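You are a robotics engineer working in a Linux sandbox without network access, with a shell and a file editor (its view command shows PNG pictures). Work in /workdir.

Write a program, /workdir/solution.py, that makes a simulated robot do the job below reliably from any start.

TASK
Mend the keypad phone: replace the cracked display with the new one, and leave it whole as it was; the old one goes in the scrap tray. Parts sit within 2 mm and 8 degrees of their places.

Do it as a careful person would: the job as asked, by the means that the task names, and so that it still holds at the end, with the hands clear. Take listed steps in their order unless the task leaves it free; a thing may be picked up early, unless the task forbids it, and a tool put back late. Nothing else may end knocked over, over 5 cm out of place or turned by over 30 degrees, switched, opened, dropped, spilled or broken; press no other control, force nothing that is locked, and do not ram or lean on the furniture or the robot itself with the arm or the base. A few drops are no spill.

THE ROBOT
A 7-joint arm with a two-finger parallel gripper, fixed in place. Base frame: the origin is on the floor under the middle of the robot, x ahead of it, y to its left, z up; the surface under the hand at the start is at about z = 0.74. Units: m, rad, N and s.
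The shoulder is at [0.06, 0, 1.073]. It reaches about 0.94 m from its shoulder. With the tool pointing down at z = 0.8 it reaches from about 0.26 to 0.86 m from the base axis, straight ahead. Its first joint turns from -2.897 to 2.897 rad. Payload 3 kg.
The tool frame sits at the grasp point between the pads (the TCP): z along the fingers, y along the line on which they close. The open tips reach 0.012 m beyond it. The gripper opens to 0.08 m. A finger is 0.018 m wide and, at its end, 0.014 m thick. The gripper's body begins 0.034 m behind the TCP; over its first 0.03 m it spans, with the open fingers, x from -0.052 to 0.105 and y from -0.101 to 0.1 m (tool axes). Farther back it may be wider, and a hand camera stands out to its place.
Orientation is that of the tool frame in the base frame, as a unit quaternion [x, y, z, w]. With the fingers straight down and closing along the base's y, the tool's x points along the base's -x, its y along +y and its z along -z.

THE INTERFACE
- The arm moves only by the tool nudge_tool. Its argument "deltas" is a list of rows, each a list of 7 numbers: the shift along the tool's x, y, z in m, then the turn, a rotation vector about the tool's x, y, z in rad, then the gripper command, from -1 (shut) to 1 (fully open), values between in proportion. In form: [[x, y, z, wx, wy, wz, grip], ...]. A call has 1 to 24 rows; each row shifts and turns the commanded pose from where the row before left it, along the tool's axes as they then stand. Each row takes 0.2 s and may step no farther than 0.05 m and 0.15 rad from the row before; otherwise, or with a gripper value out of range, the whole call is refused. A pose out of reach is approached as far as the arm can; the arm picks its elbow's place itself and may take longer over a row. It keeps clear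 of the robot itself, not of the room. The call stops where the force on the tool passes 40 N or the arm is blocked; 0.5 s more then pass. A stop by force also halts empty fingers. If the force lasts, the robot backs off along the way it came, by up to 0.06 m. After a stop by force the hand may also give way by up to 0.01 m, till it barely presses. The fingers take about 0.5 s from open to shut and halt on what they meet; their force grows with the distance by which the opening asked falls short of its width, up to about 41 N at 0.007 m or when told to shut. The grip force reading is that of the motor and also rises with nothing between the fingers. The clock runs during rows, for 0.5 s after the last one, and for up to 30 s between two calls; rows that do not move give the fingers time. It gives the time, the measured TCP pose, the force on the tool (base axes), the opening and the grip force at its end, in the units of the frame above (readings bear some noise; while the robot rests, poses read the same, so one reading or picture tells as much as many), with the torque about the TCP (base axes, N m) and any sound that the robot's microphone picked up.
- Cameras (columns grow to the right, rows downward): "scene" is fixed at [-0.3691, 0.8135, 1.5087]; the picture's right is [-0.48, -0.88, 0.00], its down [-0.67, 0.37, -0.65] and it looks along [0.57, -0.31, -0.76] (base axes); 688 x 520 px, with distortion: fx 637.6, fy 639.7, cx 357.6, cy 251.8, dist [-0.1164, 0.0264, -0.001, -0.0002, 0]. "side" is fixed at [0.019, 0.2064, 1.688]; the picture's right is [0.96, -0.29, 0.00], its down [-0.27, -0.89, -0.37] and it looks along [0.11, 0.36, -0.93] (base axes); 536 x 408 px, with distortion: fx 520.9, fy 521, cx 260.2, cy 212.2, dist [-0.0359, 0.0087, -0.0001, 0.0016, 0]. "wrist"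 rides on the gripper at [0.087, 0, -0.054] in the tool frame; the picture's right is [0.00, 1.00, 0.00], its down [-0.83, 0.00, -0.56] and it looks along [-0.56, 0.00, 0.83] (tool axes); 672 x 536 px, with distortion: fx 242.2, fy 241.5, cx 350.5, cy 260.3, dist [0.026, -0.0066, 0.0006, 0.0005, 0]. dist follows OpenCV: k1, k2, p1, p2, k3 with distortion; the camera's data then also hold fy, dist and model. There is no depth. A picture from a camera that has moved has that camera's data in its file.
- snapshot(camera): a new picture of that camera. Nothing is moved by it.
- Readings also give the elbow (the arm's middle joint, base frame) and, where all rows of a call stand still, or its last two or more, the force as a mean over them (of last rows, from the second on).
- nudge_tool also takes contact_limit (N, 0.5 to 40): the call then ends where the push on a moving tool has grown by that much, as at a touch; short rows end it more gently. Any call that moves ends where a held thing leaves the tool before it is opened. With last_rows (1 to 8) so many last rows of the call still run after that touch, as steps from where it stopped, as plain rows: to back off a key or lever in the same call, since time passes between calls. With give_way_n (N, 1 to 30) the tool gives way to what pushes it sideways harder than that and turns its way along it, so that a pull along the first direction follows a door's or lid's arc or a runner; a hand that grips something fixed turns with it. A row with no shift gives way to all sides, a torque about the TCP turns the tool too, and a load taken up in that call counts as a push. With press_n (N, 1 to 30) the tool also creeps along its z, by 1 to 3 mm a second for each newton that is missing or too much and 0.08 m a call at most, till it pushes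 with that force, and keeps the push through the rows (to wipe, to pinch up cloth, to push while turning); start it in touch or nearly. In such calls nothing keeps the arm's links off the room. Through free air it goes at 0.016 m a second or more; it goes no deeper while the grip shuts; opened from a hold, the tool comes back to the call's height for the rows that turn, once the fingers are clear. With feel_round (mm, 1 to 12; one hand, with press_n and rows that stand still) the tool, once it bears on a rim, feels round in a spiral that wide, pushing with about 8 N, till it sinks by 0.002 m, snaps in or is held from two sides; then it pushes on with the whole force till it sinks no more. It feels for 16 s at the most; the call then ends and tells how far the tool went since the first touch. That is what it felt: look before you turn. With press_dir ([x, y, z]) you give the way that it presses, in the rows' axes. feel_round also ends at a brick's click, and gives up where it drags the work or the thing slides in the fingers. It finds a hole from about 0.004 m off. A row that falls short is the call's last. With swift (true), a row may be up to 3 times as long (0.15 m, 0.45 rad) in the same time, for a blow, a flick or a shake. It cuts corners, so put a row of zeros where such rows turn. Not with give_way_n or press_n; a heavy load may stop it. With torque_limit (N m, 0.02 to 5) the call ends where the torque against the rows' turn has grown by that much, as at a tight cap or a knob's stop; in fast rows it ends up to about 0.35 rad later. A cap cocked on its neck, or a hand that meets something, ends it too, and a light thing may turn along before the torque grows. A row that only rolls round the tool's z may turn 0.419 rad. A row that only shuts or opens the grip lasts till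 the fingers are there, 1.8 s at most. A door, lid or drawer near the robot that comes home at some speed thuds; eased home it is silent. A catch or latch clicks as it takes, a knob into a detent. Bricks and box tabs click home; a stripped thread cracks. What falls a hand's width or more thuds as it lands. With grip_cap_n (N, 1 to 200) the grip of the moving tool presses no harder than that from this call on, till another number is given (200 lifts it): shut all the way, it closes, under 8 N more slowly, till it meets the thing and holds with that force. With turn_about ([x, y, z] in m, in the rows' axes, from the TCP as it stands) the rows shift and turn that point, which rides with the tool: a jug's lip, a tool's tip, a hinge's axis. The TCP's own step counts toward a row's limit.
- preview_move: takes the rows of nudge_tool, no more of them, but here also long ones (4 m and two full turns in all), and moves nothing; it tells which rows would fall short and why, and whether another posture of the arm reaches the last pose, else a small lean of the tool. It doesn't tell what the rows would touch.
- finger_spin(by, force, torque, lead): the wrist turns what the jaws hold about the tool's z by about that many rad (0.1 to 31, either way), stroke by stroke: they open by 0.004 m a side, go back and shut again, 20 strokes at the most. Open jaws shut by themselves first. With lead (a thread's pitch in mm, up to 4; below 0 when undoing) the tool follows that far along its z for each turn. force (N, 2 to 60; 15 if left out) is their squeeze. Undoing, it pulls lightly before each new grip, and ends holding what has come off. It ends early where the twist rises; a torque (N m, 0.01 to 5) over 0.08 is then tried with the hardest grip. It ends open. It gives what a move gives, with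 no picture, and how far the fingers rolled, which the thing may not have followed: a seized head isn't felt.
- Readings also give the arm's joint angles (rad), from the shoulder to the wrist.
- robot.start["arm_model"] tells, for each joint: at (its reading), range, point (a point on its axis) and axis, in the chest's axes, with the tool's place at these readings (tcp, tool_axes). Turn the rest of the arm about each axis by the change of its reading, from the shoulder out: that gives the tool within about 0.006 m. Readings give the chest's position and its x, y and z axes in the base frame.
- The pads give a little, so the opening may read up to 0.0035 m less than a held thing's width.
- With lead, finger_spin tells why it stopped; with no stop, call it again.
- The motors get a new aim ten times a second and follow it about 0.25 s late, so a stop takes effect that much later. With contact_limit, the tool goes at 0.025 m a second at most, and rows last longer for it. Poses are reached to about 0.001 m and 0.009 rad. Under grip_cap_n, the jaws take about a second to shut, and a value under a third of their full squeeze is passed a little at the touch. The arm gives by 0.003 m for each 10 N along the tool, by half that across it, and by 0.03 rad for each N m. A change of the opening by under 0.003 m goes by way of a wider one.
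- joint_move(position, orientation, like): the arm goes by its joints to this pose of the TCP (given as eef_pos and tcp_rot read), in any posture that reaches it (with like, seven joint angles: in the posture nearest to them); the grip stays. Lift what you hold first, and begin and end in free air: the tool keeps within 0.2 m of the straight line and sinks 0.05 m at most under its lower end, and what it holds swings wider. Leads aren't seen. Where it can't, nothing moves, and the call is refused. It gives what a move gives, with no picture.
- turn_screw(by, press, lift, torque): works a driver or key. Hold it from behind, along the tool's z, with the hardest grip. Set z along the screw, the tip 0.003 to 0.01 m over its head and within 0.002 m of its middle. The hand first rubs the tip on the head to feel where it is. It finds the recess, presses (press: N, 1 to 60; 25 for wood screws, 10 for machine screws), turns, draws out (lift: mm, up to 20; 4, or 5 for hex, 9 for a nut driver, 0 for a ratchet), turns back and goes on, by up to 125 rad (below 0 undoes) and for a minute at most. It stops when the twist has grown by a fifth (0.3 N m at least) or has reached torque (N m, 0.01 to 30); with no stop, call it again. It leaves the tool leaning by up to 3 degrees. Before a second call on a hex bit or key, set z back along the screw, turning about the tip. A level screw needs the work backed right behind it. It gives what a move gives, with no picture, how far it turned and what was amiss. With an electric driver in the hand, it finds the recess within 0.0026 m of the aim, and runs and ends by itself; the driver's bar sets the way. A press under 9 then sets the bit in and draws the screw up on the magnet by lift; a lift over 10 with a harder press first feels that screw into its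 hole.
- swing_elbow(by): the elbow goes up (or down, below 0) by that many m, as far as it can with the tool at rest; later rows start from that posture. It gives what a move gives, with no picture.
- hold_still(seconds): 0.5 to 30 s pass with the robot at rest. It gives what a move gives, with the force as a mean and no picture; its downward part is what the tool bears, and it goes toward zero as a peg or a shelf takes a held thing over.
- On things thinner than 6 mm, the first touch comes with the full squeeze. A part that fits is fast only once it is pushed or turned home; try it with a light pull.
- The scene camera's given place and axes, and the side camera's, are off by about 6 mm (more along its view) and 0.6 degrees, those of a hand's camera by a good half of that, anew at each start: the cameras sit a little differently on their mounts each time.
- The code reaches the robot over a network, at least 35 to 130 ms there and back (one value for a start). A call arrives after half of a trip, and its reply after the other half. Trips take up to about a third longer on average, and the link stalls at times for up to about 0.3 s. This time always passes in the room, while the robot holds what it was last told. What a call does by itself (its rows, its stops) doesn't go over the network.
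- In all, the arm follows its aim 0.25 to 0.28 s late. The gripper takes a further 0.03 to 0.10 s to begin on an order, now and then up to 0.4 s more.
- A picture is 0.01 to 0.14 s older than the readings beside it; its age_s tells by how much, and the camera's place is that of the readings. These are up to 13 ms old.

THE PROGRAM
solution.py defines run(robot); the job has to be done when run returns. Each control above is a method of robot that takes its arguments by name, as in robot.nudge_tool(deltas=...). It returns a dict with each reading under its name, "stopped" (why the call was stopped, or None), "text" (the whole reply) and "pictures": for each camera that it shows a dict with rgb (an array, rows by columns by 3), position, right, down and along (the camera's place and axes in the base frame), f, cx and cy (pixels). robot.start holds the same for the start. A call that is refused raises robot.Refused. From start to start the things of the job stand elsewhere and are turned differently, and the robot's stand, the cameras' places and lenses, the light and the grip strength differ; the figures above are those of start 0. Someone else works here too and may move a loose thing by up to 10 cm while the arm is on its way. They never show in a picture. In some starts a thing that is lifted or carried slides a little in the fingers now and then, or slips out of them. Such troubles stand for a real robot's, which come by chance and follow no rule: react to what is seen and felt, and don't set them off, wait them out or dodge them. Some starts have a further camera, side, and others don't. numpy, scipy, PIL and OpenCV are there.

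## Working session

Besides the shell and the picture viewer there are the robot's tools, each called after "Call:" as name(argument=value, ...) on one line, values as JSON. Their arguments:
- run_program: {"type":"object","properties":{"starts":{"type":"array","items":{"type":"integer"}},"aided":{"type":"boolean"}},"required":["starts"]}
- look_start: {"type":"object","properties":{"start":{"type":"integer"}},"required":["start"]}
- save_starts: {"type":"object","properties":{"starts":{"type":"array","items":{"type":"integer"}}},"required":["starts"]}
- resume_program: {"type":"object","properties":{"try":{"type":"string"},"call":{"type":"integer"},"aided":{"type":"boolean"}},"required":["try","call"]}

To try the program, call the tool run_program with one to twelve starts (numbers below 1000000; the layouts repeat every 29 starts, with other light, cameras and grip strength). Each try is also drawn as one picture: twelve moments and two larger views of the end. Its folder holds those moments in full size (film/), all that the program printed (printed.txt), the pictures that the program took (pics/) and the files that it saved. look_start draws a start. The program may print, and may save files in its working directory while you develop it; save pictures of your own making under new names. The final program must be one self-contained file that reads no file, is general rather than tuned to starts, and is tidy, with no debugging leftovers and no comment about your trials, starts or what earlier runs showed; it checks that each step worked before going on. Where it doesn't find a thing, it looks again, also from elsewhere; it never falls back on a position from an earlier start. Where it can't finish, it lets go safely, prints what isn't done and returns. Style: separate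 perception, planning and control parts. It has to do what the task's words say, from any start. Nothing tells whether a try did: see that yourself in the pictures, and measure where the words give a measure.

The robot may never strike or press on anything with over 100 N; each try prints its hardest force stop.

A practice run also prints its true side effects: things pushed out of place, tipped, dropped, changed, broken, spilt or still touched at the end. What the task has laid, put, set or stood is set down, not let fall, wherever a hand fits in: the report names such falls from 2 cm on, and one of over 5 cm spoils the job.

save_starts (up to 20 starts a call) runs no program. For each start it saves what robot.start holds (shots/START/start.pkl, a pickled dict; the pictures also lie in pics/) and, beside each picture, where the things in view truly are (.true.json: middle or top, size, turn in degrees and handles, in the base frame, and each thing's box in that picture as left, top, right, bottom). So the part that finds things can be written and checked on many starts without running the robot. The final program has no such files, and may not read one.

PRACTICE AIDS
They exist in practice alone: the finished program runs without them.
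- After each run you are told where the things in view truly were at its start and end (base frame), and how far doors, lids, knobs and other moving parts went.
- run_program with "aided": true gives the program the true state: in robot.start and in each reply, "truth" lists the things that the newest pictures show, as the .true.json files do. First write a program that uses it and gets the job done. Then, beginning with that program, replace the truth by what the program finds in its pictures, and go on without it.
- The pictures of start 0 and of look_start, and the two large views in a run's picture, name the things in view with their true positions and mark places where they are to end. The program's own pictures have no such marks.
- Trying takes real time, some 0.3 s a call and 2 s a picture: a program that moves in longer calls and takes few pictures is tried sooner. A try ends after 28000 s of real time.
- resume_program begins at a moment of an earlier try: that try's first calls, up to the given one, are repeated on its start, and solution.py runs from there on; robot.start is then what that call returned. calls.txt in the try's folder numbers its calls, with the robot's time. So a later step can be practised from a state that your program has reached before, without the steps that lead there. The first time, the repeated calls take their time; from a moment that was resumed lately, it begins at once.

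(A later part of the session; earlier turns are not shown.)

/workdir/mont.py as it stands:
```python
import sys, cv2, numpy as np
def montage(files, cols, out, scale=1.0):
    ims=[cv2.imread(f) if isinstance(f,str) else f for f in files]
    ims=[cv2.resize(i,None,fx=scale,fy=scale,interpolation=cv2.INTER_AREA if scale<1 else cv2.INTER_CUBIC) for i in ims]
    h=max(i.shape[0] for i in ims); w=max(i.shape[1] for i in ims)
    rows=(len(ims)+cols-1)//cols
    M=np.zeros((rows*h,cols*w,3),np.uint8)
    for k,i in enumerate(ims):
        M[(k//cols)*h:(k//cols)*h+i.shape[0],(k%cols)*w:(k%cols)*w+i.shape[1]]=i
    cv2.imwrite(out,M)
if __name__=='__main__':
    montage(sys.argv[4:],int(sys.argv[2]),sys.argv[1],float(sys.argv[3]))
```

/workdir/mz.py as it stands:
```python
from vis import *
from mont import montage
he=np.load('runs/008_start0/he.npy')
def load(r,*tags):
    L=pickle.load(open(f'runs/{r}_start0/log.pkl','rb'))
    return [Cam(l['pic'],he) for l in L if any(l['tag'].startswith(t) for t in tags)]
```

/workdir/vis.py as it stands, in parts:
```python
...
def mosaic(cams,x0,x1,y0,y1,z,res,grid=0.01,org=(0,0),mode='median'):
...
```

View /workdir/v/a.png

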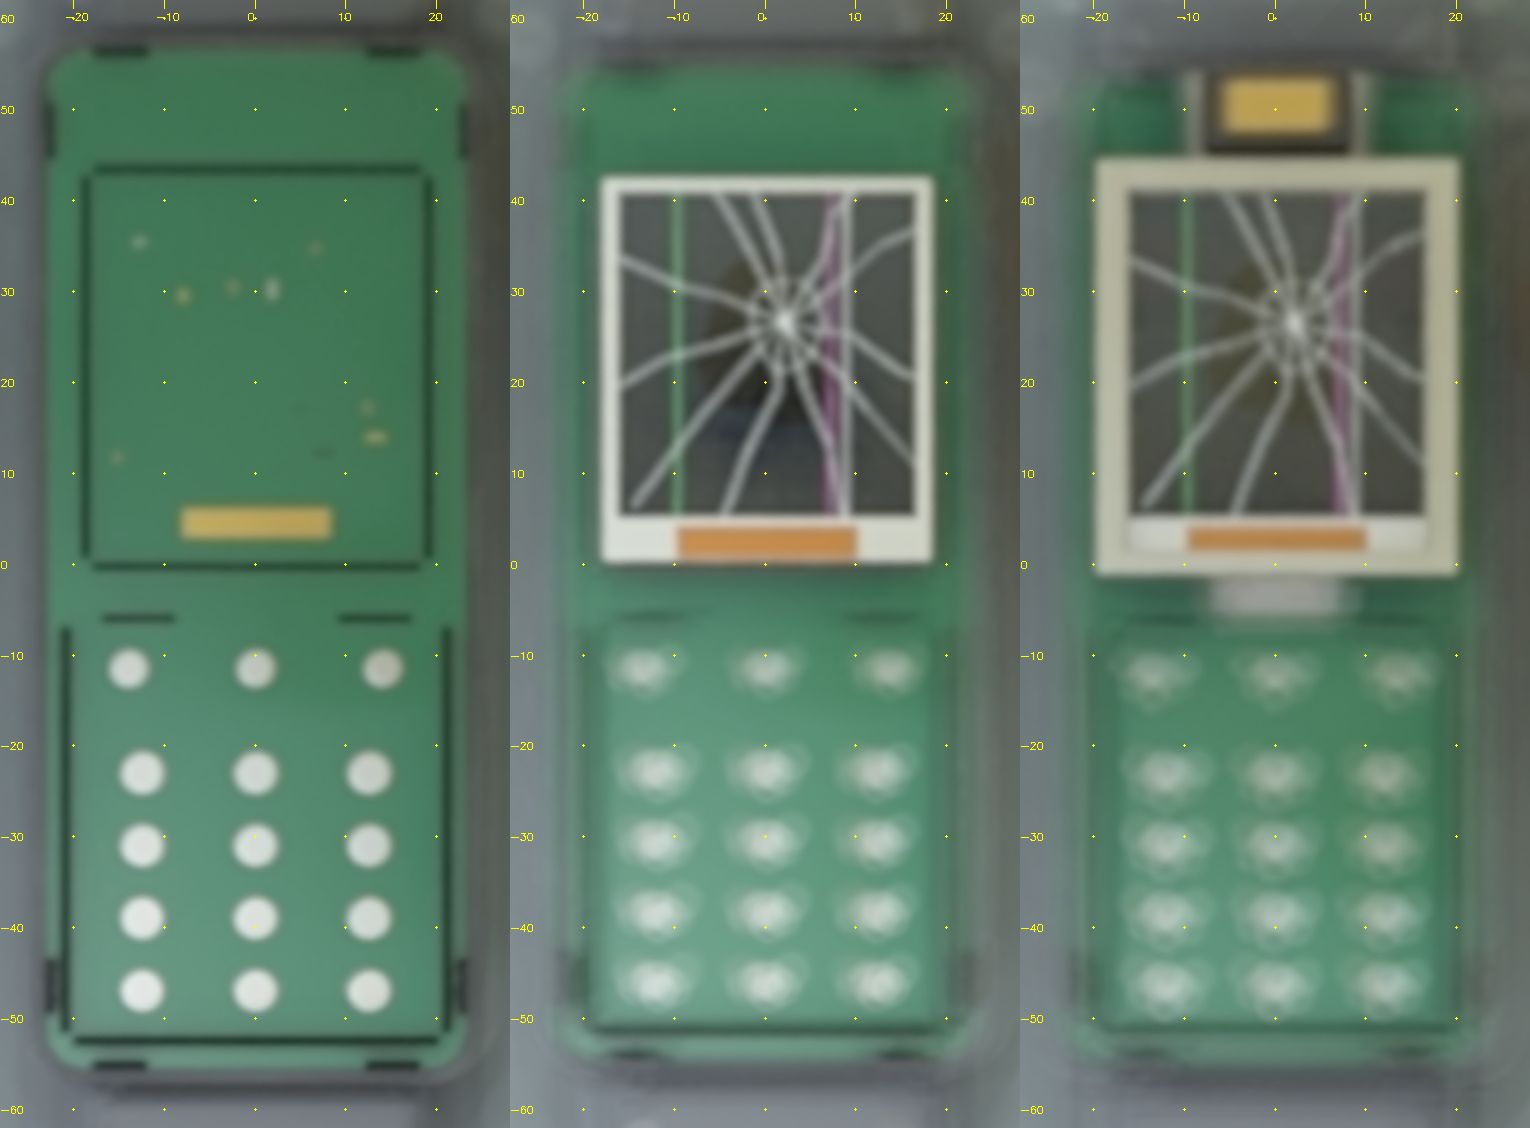

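```bash
cd /workdir; for r in 004 005 006 007; do echo == $r; cat runs/${r}_start0/solution.py | tail -25; head -c 3500 runs/${r}_start0/printed.txt; done
```

```text
== 004
    c=np.array(T['front cover']['centre'])
    R=down(-np.pi/2)
    def snap():
        r=robot.snapshot(camera='wrist'); print('snap',r.get('eef_pos'),r.get('time_s'),list(r.keys())); return r
    def show(tag):
        print(tag,a.last['eef_pos'],a.last['tcp_rot'],a.last['time_s'])
    r=a.move(c+[0,-0.03,0.25],R); snap()
    for i in range(3):
        a.call([[0]*6+[1]]*2); show('zero')
    a.last=robot.hold_still(seconds=2); show('hold')
    for i in range(4):
        a.call([[0,0,0.02,0,0,0,1]]*1); show('z+20')
    for i in range(4):
        a.call([[0.0003,0,0,0,0,0,1]]*1); show('x+.3')
    for i in range(4):
        a.call([[0,0.001,0,0,0,0,1]]*1); show('y+1')
    for i in range(4):
        a.call([[0,-0.001,0,0,0,0,1]]*1); show('y-1')
    for h in (0.12,0.06,0.025):
        a.move(c+[0,0,h],R,still=3); a.move(c+[0,0,h],R,still=3); a.move(c+[0,0,h],R,still=3);snap()
    a.move(c+[0,0.03,0.025],R); snap()
    a.move(c+[0,-0.03,0.025],R); snap()
    a.move(c+[0,-0.03,0.15],R)
    for dx in (-0.13,-0.03,0.07):
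        a.move(c+[dx,0.10,0.15],R@Ry(-0.35)); snap()
move [0.12  0.57  1.024] err mm [-0.6 -1.  -0.8] mrad [-0.   2.8 -5.7] F [0.4, 0.4, 0.6] op 0.0799 0.1 None t 3.4
snap None None ['stopped', 'text', 'taken', 'truth', 'pictures']
zero [0.1192, 0.569, 1.0233] [-0.705, 0.71, 0.001, -0.001] 4.5
zero [0.1192, 0.569, 1.0233] [-0.705, 0.71, 0.001, -0.001] 5.5
zero [0.1192, 0.569, 1.0233] [-0.705, 0.71, 0.001, -0.001] 6.5
hold [0.1192, 0.569, 1.0233] [-0.705, 0.71, 0.001, -0.001] 9.0
z+20 [0.1194, 0.5693, 1.0022] [-0.705, 0.71, 0.001, -0.001] 10.1
z+20 [0.1192, 0.5693, 0.983] [-0.705, 0.71, 0.001, -0.001] 10.9
z+20 [0.1192, 0.5696, 0.9618] [-0.705, 0.71, 0.001, -0.001] 11.7
z+20 [0.1193, 0.5699, 0.9423] [-0.705, 0.71, 0.001, -0.001] 12.4
x+.3 [0.1207, 0.5702, 0.9422] [-0.705, 0.71, 0.001, -0.001] 13.2
x+.3 [0.1202, 0.5691, 0.9433] [-0.705, 0.71, 0.001, -0.001] 14.0
x+.3 [0.1202, 0.5692, 0.9432] [-0.705, 0.71, 0.001, -0.001] 14.8
x+.3 [0.1202, 0.5692, 0.9432] [-0.705, 0.71, 0.001, -0.001] 15.6
y+1 [0.1198, 0.5683, 0.9444] [-0.705, 0.71, 0.001, -0.001] 16.4
y+1 [0.1188, 0.5688, 0.944] [-0.705, 0.71, 0.001, -0.001] 17.3
y+1 [0.1163, 0.5686, 0.9428] [-0.705, 0.71, 0.001, -0.001] 18.1
y+1 [0.1165, 0.5686, 0.9428] [-0.705, 0.71, 0.001, -0.001] 18.9
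y-1 [0.1175, 0.5685, 0.9442] [-0.705, 0.71, 0.001, -0.001] 19.7
y-1 [0.1174, 0.5684, 0.944] [-0.705, 0.71, 0.001, -0.001] 20.5
y-1 [0.1193, 0.567, 0.9437] [-0.705, 0.71, 0.001, -0.001] 21.3
y-1 [0.1198, 0.5681, 0.9446] [-0.705, 0.71, 0.001, -0.001] 22.1
move [0.12  0.6   0.894] err mm [-3.2  0.5 -1.5] mrad [0.  0.  2.8] F [0.5, -0.9, 0.5] op 0.0799 0.1 None t 23.7
move [0.12  0.6   0.894] err mm [1.5 0.2 0.6] mrad [0.  0.  2.8] F [0.2, -0.4, -0.7] op 0.0799 0.1 None t 25.1
move [0.12  0.6   0.894] err mm [0.6 0.6 0.5] mrad [0.  0.  2.8] F [-0.2, -0.3, -0.2] op 0.0799 0.0 None t 26.5
snap None None ['stopped', 'text', 'taken', 'truth', 'pictures']
move [0.12  0.6   0.834] err mm [ 0.3 -0.5  1. ] mrad [0.  0.  2.8] F [-0.6, -0.2, 0.2] op 0.0799 0.0 None t 28.1
move [0.12  0.6   0.834] err mm [ 0.2 -0.4 -0. ] mrad [ 0.   0.  -5.7] F [-0.2, 0.2, 0.2] op 0.0799 0.1 None t 29.5
move [0.12  0.6   0.834] err mm [ 0.6  0.3 -0.8] mrad [0.  0.  2.8] F [0.6, -0.6, 0.1] op 0.0799 0.0 None t 31.0
snap None None ['stopped', 'text', 'taken', 'truth', 'pictures']
move [0.12  0.6   0.799] err mm [1.7 0.5 1.5] mrad [0.  0.  2.8] F [-0.1, 0.3, 0.1] op 0.0799 0.0 None t 32.5
move [0.12  0.6   0.799] err mm [-0.3 -0.3 -0.8] mrad [ 0.   0.  -5.7] F [0.0, 0.1, 0.2] op 0.0799 0.1 None t 33.9
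move [0.12  0.6   0.799] err mm [ 0.2  0.6 -0.9] mrad [0.  0.  2.8] F [-0.1, -0.1, -0.2] op 0.0799 0.2 None t 35.2
snap None None ['stopped', 'text', 'taken', 'truth', 'pictures']
move [0.12  0.63  0.799] err mm [-0.7 -0.5 -1.5] mrad [0.  0.  2.8] F [-0.2, -0.3, 0.4] op 0.0799 0.1 None t 36.4
snap None None ['stopped', 'text', 'taken', 'truth', 'pictures']
move [0.12  0.57  0.799] err mm [-0.7  0.4 -1.3] mrad [ 2.8  0.  -7.1] F [0.4, -0.6, -0.2] op 0.0799 0.2 None t 37.8
snap None None ['stopped', 'text', 'taken', 'truth', 'pictures']
move [0.12  0.57  0.924] err mm [-1.7 -2.9  4.2] mrad [-7.1 -4.2  2.8] F [-0.3, 0.4, 0.3] op 0.0799 0.0 None t 39.5
move [-0.01   0.7    0.924] err mm [-1.3  3.5 -1.9] mrad [-0.2  3.3 -2.3] F [-0.4, 1.3, -1.5] op 0.0799 0.0 None t 41.2
snap None None ['stopped', 'text', 'taken', 'truth', 'pictures']
move [0.09  0.7   0.924] err mm [ 1.8 -1.5  3.2] mrad [ 6.8 -4.2 -0.7] F [-0.5, 0.7, 0.2] op 0.0799 0.0 None t 42.7
snap None None ['stopped', 'text', 'taken', 'trut== 005
import sys; sys.path.insert(0,'/workdir')
from devlib import *
def run(robot):
    a=Arm(robot)
    T={t['name']:t for t in robot.start['truth']}
    c=np.array(T['front cover']['centre'])
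    R=down(-np.pi/2)
    def snap():
        return robot.snapshot(camera='wrist')
    a.move(c+[0,-0.03,0.25],R)
    Rt=R@Ry(-0.35)
    n=np.array([0,-0.265,0.193]); n/=np.linalg.norm(n); u=np.array([0,0.193,0.265]); u/=np.linalg.norm(u)
    pc=np.array([0.117,0.846,0.873])
    for (dx,du) in [(-0.13,0.09),(-0.03,0.09),(0.05,0.09),(0.14,0.09),(0.05,0.01),(-0.05,0.01),(-0.14,0.01)]:
        cam=pc+[dx,0,0]+u*du+n*0.125
        p=cam-Rt@np.array([0.087,0,-0.054])
        a.move(p,Rt); snap()
    a.move(c+[0,-0.03,0.2],R)
    # side views of the phone
    for yaw in (np.pi, 0.0):
        R2=down(yaw)
        a.move(c+[0,-0.02,0.15],R2)
        a.move(c+[0,-0.0,0.03]-R2[:,0]*0.0,R2); snap()
        a.move(c+[0,-0.02,0.15],R2)
        a.move(c+[0,-0.02,0.15],R)
move [0.12  0.57  1.024] err mm [-0.6 -1.  -1. ] mrad [ 1.4  4.2 -0. ] F [0.3, 0.4, 0.7] op 0.0799 0.1 None t 3.4
move [-0.013   0.8982  0.9984] err mm [ 19.  -41.5   3.2] mrad [-44.6  -3.4  -4.9] F [1.2, -0.6, -0.2] op 0.0799 0.0 None t 5.9
move [0.087  0.8982 0.9984] err mm [-77.5 -41.2   2.7] mrad [-43.2  -4.8  -5.2] F [0.3, 0.6, -0.8] op 0.0799 0.1 None t 6.8
move [0.167  0.8982 0.9984] err mm [-147.4  -39.7    2.1] mrad [-39.   -3.9  -2.1] F [0.2, -1.4, 0.5] op 0.0799 0.1 None t 7.7
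move [0.257  0.8982 0.9984] err mm [-203.   -36.7    0.9] mrad [-29.   -2.3  -3.3] F [0.1, 0.4, 0.1] op 0.0799 0.0 None t 9.0
move [0.167  0.8511 0.9338] err mm [-1.1 -0.2  3.6] mrad [ 4.  -4.7  2. ] F [-1.8, -5.9, 7.5] op 0.0799 0.2 None t 11.1
move [0.067  0.8511 0.9338] err mm [ 4.  -1.1 -0.6] mrad [ 1.   1.6 -1.1] F [2.7, -5.1, 6.2] op 0.0799 0.0 None t 12.7
move [-0.023   0.8511  0.9338] err mm [-0.5 -2.  -1.3] mrad [-1.8  1.6 -1.1] F [1.1, -2.9, 4.3] op 0.0799 0.0 None t 14.2
move [0.12  0.57  0.974] err mm [0.6 1.8 0.9] mrad [-2.8  5.7  2.8] F [0.0, -0.3, 0.5] op 0.0799 0.0 None t 16.8
move [0.12  0.58  0.924] err mm [-1.2  1.8 -1.6] mrad [-2. -4.  0.] F [-0.2, 0.3, -0.3] op 0.0799 0.1 None t 20.2
move [0.12  0.6   0.804] err mm [ 1.   0.4 -1.2] mrad [-2. -2.  2.] F [0.8, -0.1, 0.2] op 0.0799 0.1 None t 21.6
move [0.12  0.58  0.924] err mm [-0.8 -1.6  0.1] mrad [ 8.  4. -8.] F [-1.1, -0.1, -0.1] op 0.0799 0.0 None t 23.3
move [0.12  0.58  0.924] err mm [-0.1  0.6  1.3] mrad [ 1.4 -1.4  5.7] F [-0.4, 0.3, -1.1] op 0.0799 0.1 None t 26.7
move [0.12  0.58  0.924] err mm [-0.3  0.   0.5] mrad [-6. -4.  4.] F [-0.5, -0.3, 0.4] op 0.0799 0.0 None t 30.1
move [0.12  0.6   0.804] err mm [ 1.   0.1 -1.3] mrad [ 0.  2. -6.] F [0.1, 1.0, -0.2] op 0.0799 0.0 None t 31.7
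move [0.12  0.58  0.924] err mm [-0.9  1.  -0.5] mrad [4. 0. 2.] F [1.1, -0.9, 0.9] op 0.0799 0.1 None t 33.4
move [0.12  0.58  0.924] err mm [ 0.  -1.   1.1] mrad [-1.4  1.4 -0. ] F [0.6, 0.2, 0.2] op 0.0799 0.0 None t 36.8
== 006
def run(robot):
    a=Arm(robot)
    T={t['name']:t for t in robot.start['truth']}
    c=np.array(T['front cover']['centre'])
    R=down(-np.pi/2)
    pc,Rc=a.p,a.R
    def go(p,R,still=0,step=0.04,tag='',**k):
        nonlocal pc,Rc
        p=np.array(p,float)
        a.call(a.rows(pc,Rc,p,R,step)+[[0]*6+[a.g]]*still,**k); pc,Rc=p,R
        print(tag,np.round((p-c)*1000,1),'err',np.round((a.p-p)*1000,1),np.round(Rot.from_matrix(a.R@R.T).as_rotvec()*1000,1),a.last['joint angles'],a.last['contact_force'],a.last['time_s'],a.last['stopped'])
    go(c+[0,0,0.2],R)
    go(c+[0,0,0.08],R)
    for i in range(12): go(pc+[0.0003,0,0],R,tag='x')
    for i in range(12): go(pc-[0.0003,0,0],R,tag='-x')
    for i in range(8): go(pc+[0,0.0005,0],R,tag='y')
    for i in range(8): go(pc-[0,0,0.0005],R,tag='-z')
    for i in range(4):
        go(c+[0,0,0.08],R,tag='up'); go(c+[0,0,0.05],R,tag='down')
    for i in range(4):
        go(c+[0,0,0.08],R,tag='up'); go(c+[0,0,0.05],R,step=0.003,tag='slow down')
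    for i in range(4):
        go(c+[0,0,0.08],R,tag='up'); go(c+[0,0,0.05],R,step=0.003,tag='cl down',contact_limit=5)
    for i in range(4):
        go(c+[0,0,0.08],R,tag='up',still=5); go(c+[0,0,0.05],R,tag='down still',still=8)
 [  0.   0. 200.] err [-0.3 -1.  -0.7] [ 0.  -2.8  5.7] [1.138, 0.283, 0.353, 1.979, -0.126, 0.899, -0.021] [0.4, 0.4, 0.5] 3.2 None
 [ 0.  0. 80.] err [0.6 0.2 1.7] [ 1.4 -4.2 -0. ] [1.201, 0.487, 0.274, 2.018, -0.213, 0.661, 0.042] [1.0, -0.3, 0.1] 4.5 None
x [ 0.3  0.  80. ] err [0.7 0.5 0.9] [ 1.4 -4.2 -0. ] [1.201, 0.489, 0.274, 2.016, -0.213, 0.661, 0.04] [-0.5, 0.6, -1.0] 5.2 None
x [ 0.6  0.  80. ] err [0.4 0.5 0.9] [ 1.4 -4.2 -0. ] [1.201, 0.489, 0.274, 2.016, -0.213, 0.661, 0.04] [0.6, -0.9, 0.1] 6.0 None
x [ 0.9  0.  80. ] err [0.1 0.5 0.9] [ 1.4 -4.2 -0. ] [1.201, 0.489, 0.274, 2.016, -0.213, 0.661, 0.04] [0.9, -0.1, 0.3] 6.8 None
x [ 1.2  0.  80. ] err [-0.3  0.5  0.9] [ 1.4 -4.2 -0. ] [1.201, 0.489, 0.274, 2.016, -0.213, 0.661, 0.04] [0.0, -0.6, -0.2] 7.6 None
x [ 1.5  0.  80. ] err [ 0.5 -0.3  0.1] [ 1.4 -4.2 -0. ] [1.199, 0.49, 0.274, 2.018, -0.213, 0.658, 0.04] [1.0, 0.6, 0.2] 8.4 None
x [ 1.8  0.  80. ] err [ 0.1 -0.2  0.2] [ 1.4 -4.2 -0. ] [1.199, 0.489, 0.274, 2.018, -0.213, 0.658, 0.04] [-0.3, -0.1, 0.1] 9.2 None
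x [ 2.1  0.  80. ] err [-0.2 -0.2  0.1] [ 1.4 -4.2 -0. ] [1.199, 0.489, 0.274, 2.018, -0.213, 0.658, 0.04] [-0.3, -0.1, 0.0] 10.1 None
x [ 2.4  0.  80. ] err [ 0.6 -0.4  0.3] [ 1.4 -4.2 -0. ] [1.197, 0.489, 0.274, 2.019, -0.213, 0.658, 0.038] [-0.4, 0.9, 0.0] 10.9 None
x [ 2.7  0.  80. ] err [ 0.2 -0.4  0.3] [ 1.4 -4.2 -0. ] [1.197, 0.489, 0.272, 2.019, -0.213, 0.658, 0.038] [-0.3, 0.3, 0.3] 11.7 None
x [ 3.  0. 80.] err [-0.1 -0.4  0.3] [ 1.4 -4.2 -0. ] [1.197, 0.489, 0.272, 2.019, -0.213, 0.658, 0.038] [0.0, -0.6, -0.3] 12.5 None
x [ 3.3  0.  80. ] err [0.8 0.1 1.2] [ 1.4 -4.2 -0. ] [1.196, 0.487, 0.274, 2.018, -0.211, 0.661, 0.035] [-0.7, -0.2, -0.6] 13.3 None
x [ 3.6  0.  80. ] err [0.5 0.  0.1] [ 1.4 -4.2 -0. ] [1.196, 0.49, 0.272, 2.016, -0.213, 0.658, 0.037] [-0.7, 0.1, 0.1] 14.1 None
-x [ 3.3  0.  80. ] err [-0.5 -0.3  0.3] [ 4.2 -4.2 -0. ] [1.197, 0.489, 0.274, 2.019, -0.213, 0.658, 0.038] [-0.6, -0.3, -1.2] 14.8 None
-x [ 3.  0. 80.] err [ 0.6 -0.8  0.2] [ 1.4 -4.2 -0. ] [1.196, 0.487, 0.274, 2.021, -0.213, 0.658, 0.037] [0.9, 0.0, 0.2] 15.6 None
-x [ 2.7  0.  80. ] err [ 0.  -0.2  0.3] [ 1.4 -4.2 -0. ] [1.197, 0.489, 0.274, 2.018, -0.213, 0.658, 0.038] [-0.6, 0.1, 0.2] 16.4 None
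-x [ 2.4  0.  80. ] err [ 0.4 -0.3  0.2] [ 1.4 -4.2 -0. ] [1.197, 0.489, 0.274, 2.019, -0.213, 0.658, 0.038] [0.2, 0.0, 0.1] 17.3 None
-x [ 2.1  0.  80. ] err [ 0.  -1.2  0.3] [ 4.2 -4.2 -0. ] [1.197, 0.487, 0.274, 2.023, -0.213, 0.656, 0.038] [-0.2, 0.3, -0.3] 18.1 None
-x [ 1.8  0.  80. ] err [ 0.6 -0.9  1.5] [ 1.4 -4.2 -0. ] [1.197, 0.483, 0.274, 2.023, -0.213, 0.658, 0.038] [0.8, -0.1, 0.2] 18.9 None
-x [ 1.5  0.  80. ] err [-0.2 -0.7  0.2] [ 1.4 -4.2 -0. ] [1.199, 0.487, 0.274, 2.021, -0.213, 0.658, 0.04] [0.2, 1.1, 0.2] 19.7 None
-x [ 1.2  0.  80. ] err [ 0.1 -0.7  0.3] [ 1.4 -4.2 -0. ] [1.199, 0.487, 0.274, 2.021, -0.213, 0.658, 0.04] [-0.1, -0.1, -0.2] 20.5 None
-x [ 0.9  0.  80. ] err [ 0.4 -0.7  0.3] [ 1.4 -4.2 -0. ] [1.199, 0.487, 0.274, 2.021, -0.213, 0.658, 0.04] [-0.6, 0.3, 0.3] 21.3 None
-x [ 0.6  0.  80. ] err [-0.2 -0.2  1.6] [ 1.4 -4.2 -0. ] [1.201, 0.485, 0.276, 2.019, -0.213, 0.66, 0.042] [-1.1, -0.5, -0.6] 22.1 None
-x [ 0.3  0.  80. ] err [ 0.2 -0.3  1.5] [ 1.4 -4.2 -0. ] [1.199, 0.487, 0.276, 2.019, -0.213, 0.66, 0.042] [-0.7, -0.5, -0.5] 22.9 None
-x [ 0.  0. 80.] err [ 0.5 -0.3  1.5] [ 1.4 -4.2 -0. ] [1.199, 0.487, 0.276, 2.019, -0.213, 0.66, 0.042] [-0.5, -0.3, 0.4] 23.7 None
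y [ 0.   0.5 80. ] e== 007
import sys; sys.path.insert(0,'/workdir')
from devlib import *
def run(robot):
    a=Arm(robot)
    c=np.array(a.T['front cover']['centre']); c[2]=0
    R=down(-np.pi/2)
    a.move(c+[0,0,0.95],R)
    a.grip(0.066)
    a.move(c+[0,0,0.81],R)
    a.fine(c+[0,0,0.7835]); a.snap('pre')
    a.grip(0,n=3); a.snap('gripped')
    for i in range(10):
        a.move(a.pc+[0,0,0.001],still=1)
    a.snap('pulled'); a.truth('front cover','keypad')
    a.move(a.pc+[0,0,0.04],step=0.005); a.snap('lifted'); a.truth('front cover','keypad')
    a.move(c+[-0.12,0.0,0.85],step=0.02); a.snap('over rest')
    a.save()
move err [-0.2 -0.8 -1.4] [0.1198, 0.5992, 0.9486] F [0.4, 0.6, 0.6] M [-0.03, 0.01, -0.05] op 0.0799 0.1   t 3.2
grip 0.066 [0.1197, 0.5989, 0.9484] F [-0.5, -0.3, -0.2] M [-0.01, 0.0, 0.02] op 0.0661 0.1  {'mean force': [0.34, -0.13, -0.08]} t 4.2
move err [ 1.5 -1.5 -1.2] [0.1215, 0.5985, 0.8088] F [0.6, -1.0, -0.5] M [0.0, -0.02, -0.03] op 0.0661 0.1   t 5.6
fine(9) err [ 0.3 -0.1  0.3] [0.1203, 0.5999, 0.7838] F [-0.3, 0.8, -0.2] M [0.01, 0.0, 0.03] op 0.0661 0.0   t 14.0
grip 0 [0.1201, 0.6, 0.7839] F [0.0, 1.1, 0.4] M [0.0, 0.01, -0.02] op 0.0492 40.6  {'mean force': [-0.1, 0.01, -0.1]} t 15.9
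move err [ 0.1  0.  -0.6] [0.1201, 0.6, 0.7839] F [2.7, -0.8, -0.1] M [0.01, 0.01, 0.04] op 0.0492 41.1   t 17.0
move err [ 0.1  0.  -1.5] [0.1201, 0.6, 0.784] F [0.2, 0.4, -3.9] M [0.01, 0.01, 0.03] op 0.0494 40.9   t 18.8
move err [-0.1 -0.2  0. ] [0.1199, 0.5998, 0.7865] F [0.5, -0.6, 0.6] M [0.01, 0.01, 0.05] op 0.0494 41.5  {'heard': 'pop'} t 20.5
move err [-0.3 -0.1  1. ] [0.1197, 0.5999, 0.7885] F [0.2, -0.3, -0.7] M [0.0, 0.01, 0.01] op 0.0494 40.9   t 21.5
move err [-0.5 -1.   0.9] [0.1195, 0.599, 0.7894] F [0.4, -0.2, 0.7] M [0.0, -0.01, -0.04] op 0.0494 41.0   t 22.5
move err [-0.6 -1.   1. ] [0.1194, 0.599, 0.7905] F [-0.6, 0.3, 0.2] M [-0.01, -0.02, -0.02] op 0.0494 40.7   t 23.5
move err [-0.6 -1.  -0.1] [0.1194, 0.599, 0.7904] F [-1.1, -0.5, -0.7] M [-0.01, 0.02, -0.04] op 0.0494 41.3   t 24.5
move err [-0.3 -0.2 -0.2] [0.1197, 0.5998, 0.7913] F [0.2, -0.4, 0.3] M [0.01, -0.02, -0.01] op 0.0494 41.3   t 25.5
move err [-0.1  0.   1.1] [0.1199, 0.6, 0.7936] F [0.2, -0.4, -0.8] M [0.01, 0.02, 0.0] op 0.0494 41.0   t 26.5
move err [-0.2  0.2  1. ] [0.1198, 0.6002, 0.7945] F [0.3, 0.2, -0.2] M [-0.01, -0.01, -0.01] op 0.0494 41.4   t 27.5
   truth front cover ([0.12, 0.6, 0.784], [0.05, 0.116, 0.008], 0.0, 0, [0.781, 0.788])
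   truth keypad ([0.12, 0.572, 0.774], [0.04, 0.049, 0.008], 0.0, 0, [0.77, 0.778])
move err [-1.   0.5  0.4] [0.119, 0.6005, 0.8339] F [-0.2, 0.4, -0.5] M [0.04, -0.04, 0.04] op 0.0494 41.2   t 29.9
   truth front cover ([0.119, 0.601, 0.824], [0.05, 0.116, 0.008], 0.0, 0, [0.82, 0.828])
   truth keypad ([0.12, 0.572, 0.774], [0.04, 0.049, 0.008], 0.0, 0, [0.77, 0.778])
move err [2.1 0.7 0. ] [0.0021, 0.6007, 0.85] F [0.6, 0.2, 0.1] M [0.01, 0.01, -0.01] op 0.0494 40.8   t 32.0
```

```bash
cd /workdir; python - <<'E'
import pickle,cv2,numpy as np
from mont import montage
L=pickle.load(open('runs/013_start0/log.pkl','rb'))
def crop(l,x0=270,x1=430,y0=280,y1=420): return l['pic']['rgb'][y0:y1,x0:x1,::-1].copy()
montage([crop(L[i]) for i in (3,6,9,4,7,10)],3,'v/a.png',4)
E
```

```text
(no output)
```

View /workdir/v/a.png

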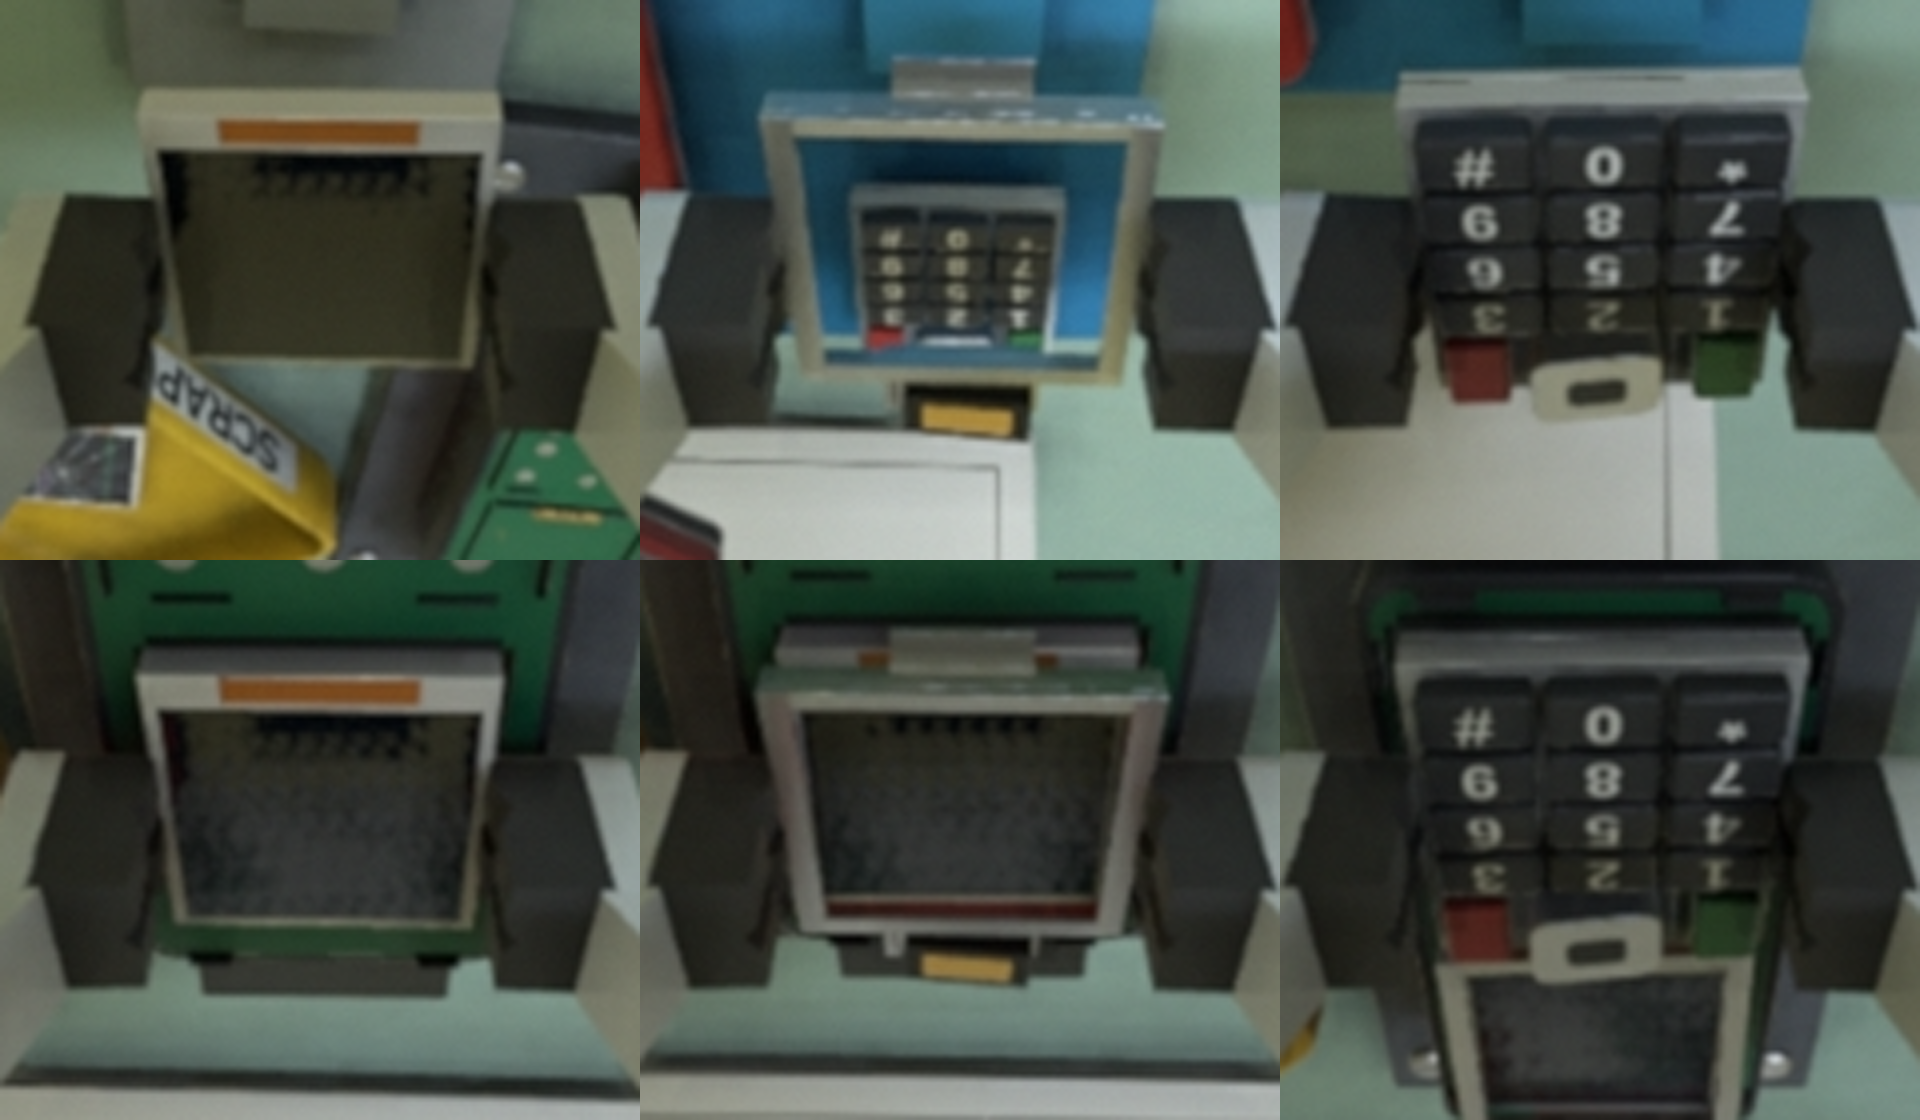

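```bash
cd /workdir; sed -n 120,140p runs/013_start0/calls.txt | cut -c1-220; cat runs/013_start0/pics/150_wrist.json; python - <<'E'
import pickle
s=pickle.load(open('shots/0/start.pkl','rb'))
print({k:(v if k not in('pictures','text') else '...') for k,v in s.items()})
print(s['text'])
E
```

```text
120 142.5 s nudge_tool
121 143.3 s nudge_tool
122 144.1 s nudge_tool
123 146.1 s nudge_tool
124 147.9 s nudge_tool
125 149.3 s nudge_tool
126 149.3 s snapshot
127 151.3 s nudge_tool
128 152.5 s nudge_tool
129 153.5 s nudge_tool
130 154.3 s nudge_tool
131 155.1 s nudge_tool
132 155.9 s nudge_tool
133 157.9 s nudge_tool
134 160.3 s nudge_tool
135 162.7 s nudge_tool
136 164.7 s nudge_tool
137 164.8 s snapshot
138 167.6 s nudge_tool
139 168.8 s nudge_tool
140 168.8 s snapshot
{"position": [-0.0764, 0.5127, 0.8721], "right": [-1.0, -0.0042, -0.0036], "down": [-0.0055, 0.828, 0.5607], "along": [0.0006, 0.5607, -0.8281], "f": 242.2, "cx": 350.5, "cy": 260.3, "fy": 241.5, "dist": [0.026, -0.0066, 0.0006, 0.0005, 0], "model": "radial", "age_s": 0.096}{'stopped': None, 'text': '...', 'time_s': 0.0, 'eef_pos': [-0.1232, 0.4693, 1.0291], 'tcp_rot': [0.0, 1.0, 0.0, 0.0], 'contact_force': [0.3, 0.1, -0.2], 'ft_torque': [0.01, -0.01, 0.02], 'opening': 0.0799, 'gripper_force': 0.1, 'joint angles': [1.435, -0.093, 0.503, 2.279, 0.056, 0.944, 1.902], 'elbow': [0.025, 0.0481, 1.3946], 'chest position': [0.0001, 0.0001, 1.073], 'chest axes': [[1.0, -0.0004, 0.0], [0.0004, 1.0, 0.0], [0.0, 0.0, 1.0]], 'pictures': '...', 'arm_model': {'at': [1.43431, -0.0932, 0.50178, 2.2794, 0.05533, 0.94492, 1.90223], 'range': [[-2.86234, 2.86234], [-1.72788, 1.72788], [-2.86234, 2.86234], [0.10472, 3.03687], [-2.86234, 2.86234], [-0.57596, 3.12414], [-3.64774, 2.07694]], 'point': [[0.06, 0.0, 0.0], [0.06, 0.0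, 0.0], [0.056, -0.0291, 0.3146], [0.0265, 0.0476, 0.3214], [-0.0947, 0.386, 0.1631], [-0.0947, 0.386, 0.1631], [-0.1233, 0.4692, 0.0561]], 'axis': [[0.0, 0.0, 1.0], [-0.9907, 0.1361, 0.0], [-0.0127, -0.0922, 0.9957], [-0.9337, -0.3552, -0.0448], [-0.2634, 0.7663, -0.586], [-0.9457, -0.325, 0.0001], [0.0, -0.0002, -1.0]], 'slides': [False, False, False, False, False, False, False], 'tcp': [-0.1233, 0.4692, -0.0439], 'tool_axes': [[-1.0, 0.0004, 0.0], [0.0004, 1.0, -0.0002], [0.0, -0.0002, -1.0]]}}
time_s: 0.0
eef_pos: [-0.1232, 0.4693, 1.0291]
tcp_rot: [0.0, 1.0, 0.0, 0.0]
contact_force: [0.3, 0.1, -0.2]
ft_torque: [0.01, -0.01, 0.02]
opening: 0.0799
gripper_force: 0.1
joint angles: [1.435, -0.093, 0.503, 2.279, 0.056, 0.944, 1.902]
elbow: [0.025, 0.0481, 1.3946]
chest position: [0.0001, 0.0001, 1.073]
chest axes: [[1.0, -0.0004, 0.0], [0.0004, 1.0, 0.0], [0.0, 0.0, 1.0]]
```

```bash
cd /workdir; python - <<'E'
from mz import *
o=(0.12,0.6)
def mz(c,z,y0=-0.062,y1=0.062,res=0.00011,g=1.0,o=o):
    M=mosaic(c,o[0]-0.028,o[0]+0.028,o[1]+y0,o[1]+y1,z,res,org=o,mode='mean')
    return (255*(M/255.)**g).astype(np.uint8)
montage([mz(load('008','[0.12'),0.778,g=0.7),mz(load('009','open low'),0.778,g=0.7),mz(load('009','cover')[2:],0.761,g=0.7,o=(0,0.64))],3,'v/a.png')
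E
```

```text
(no output)
```

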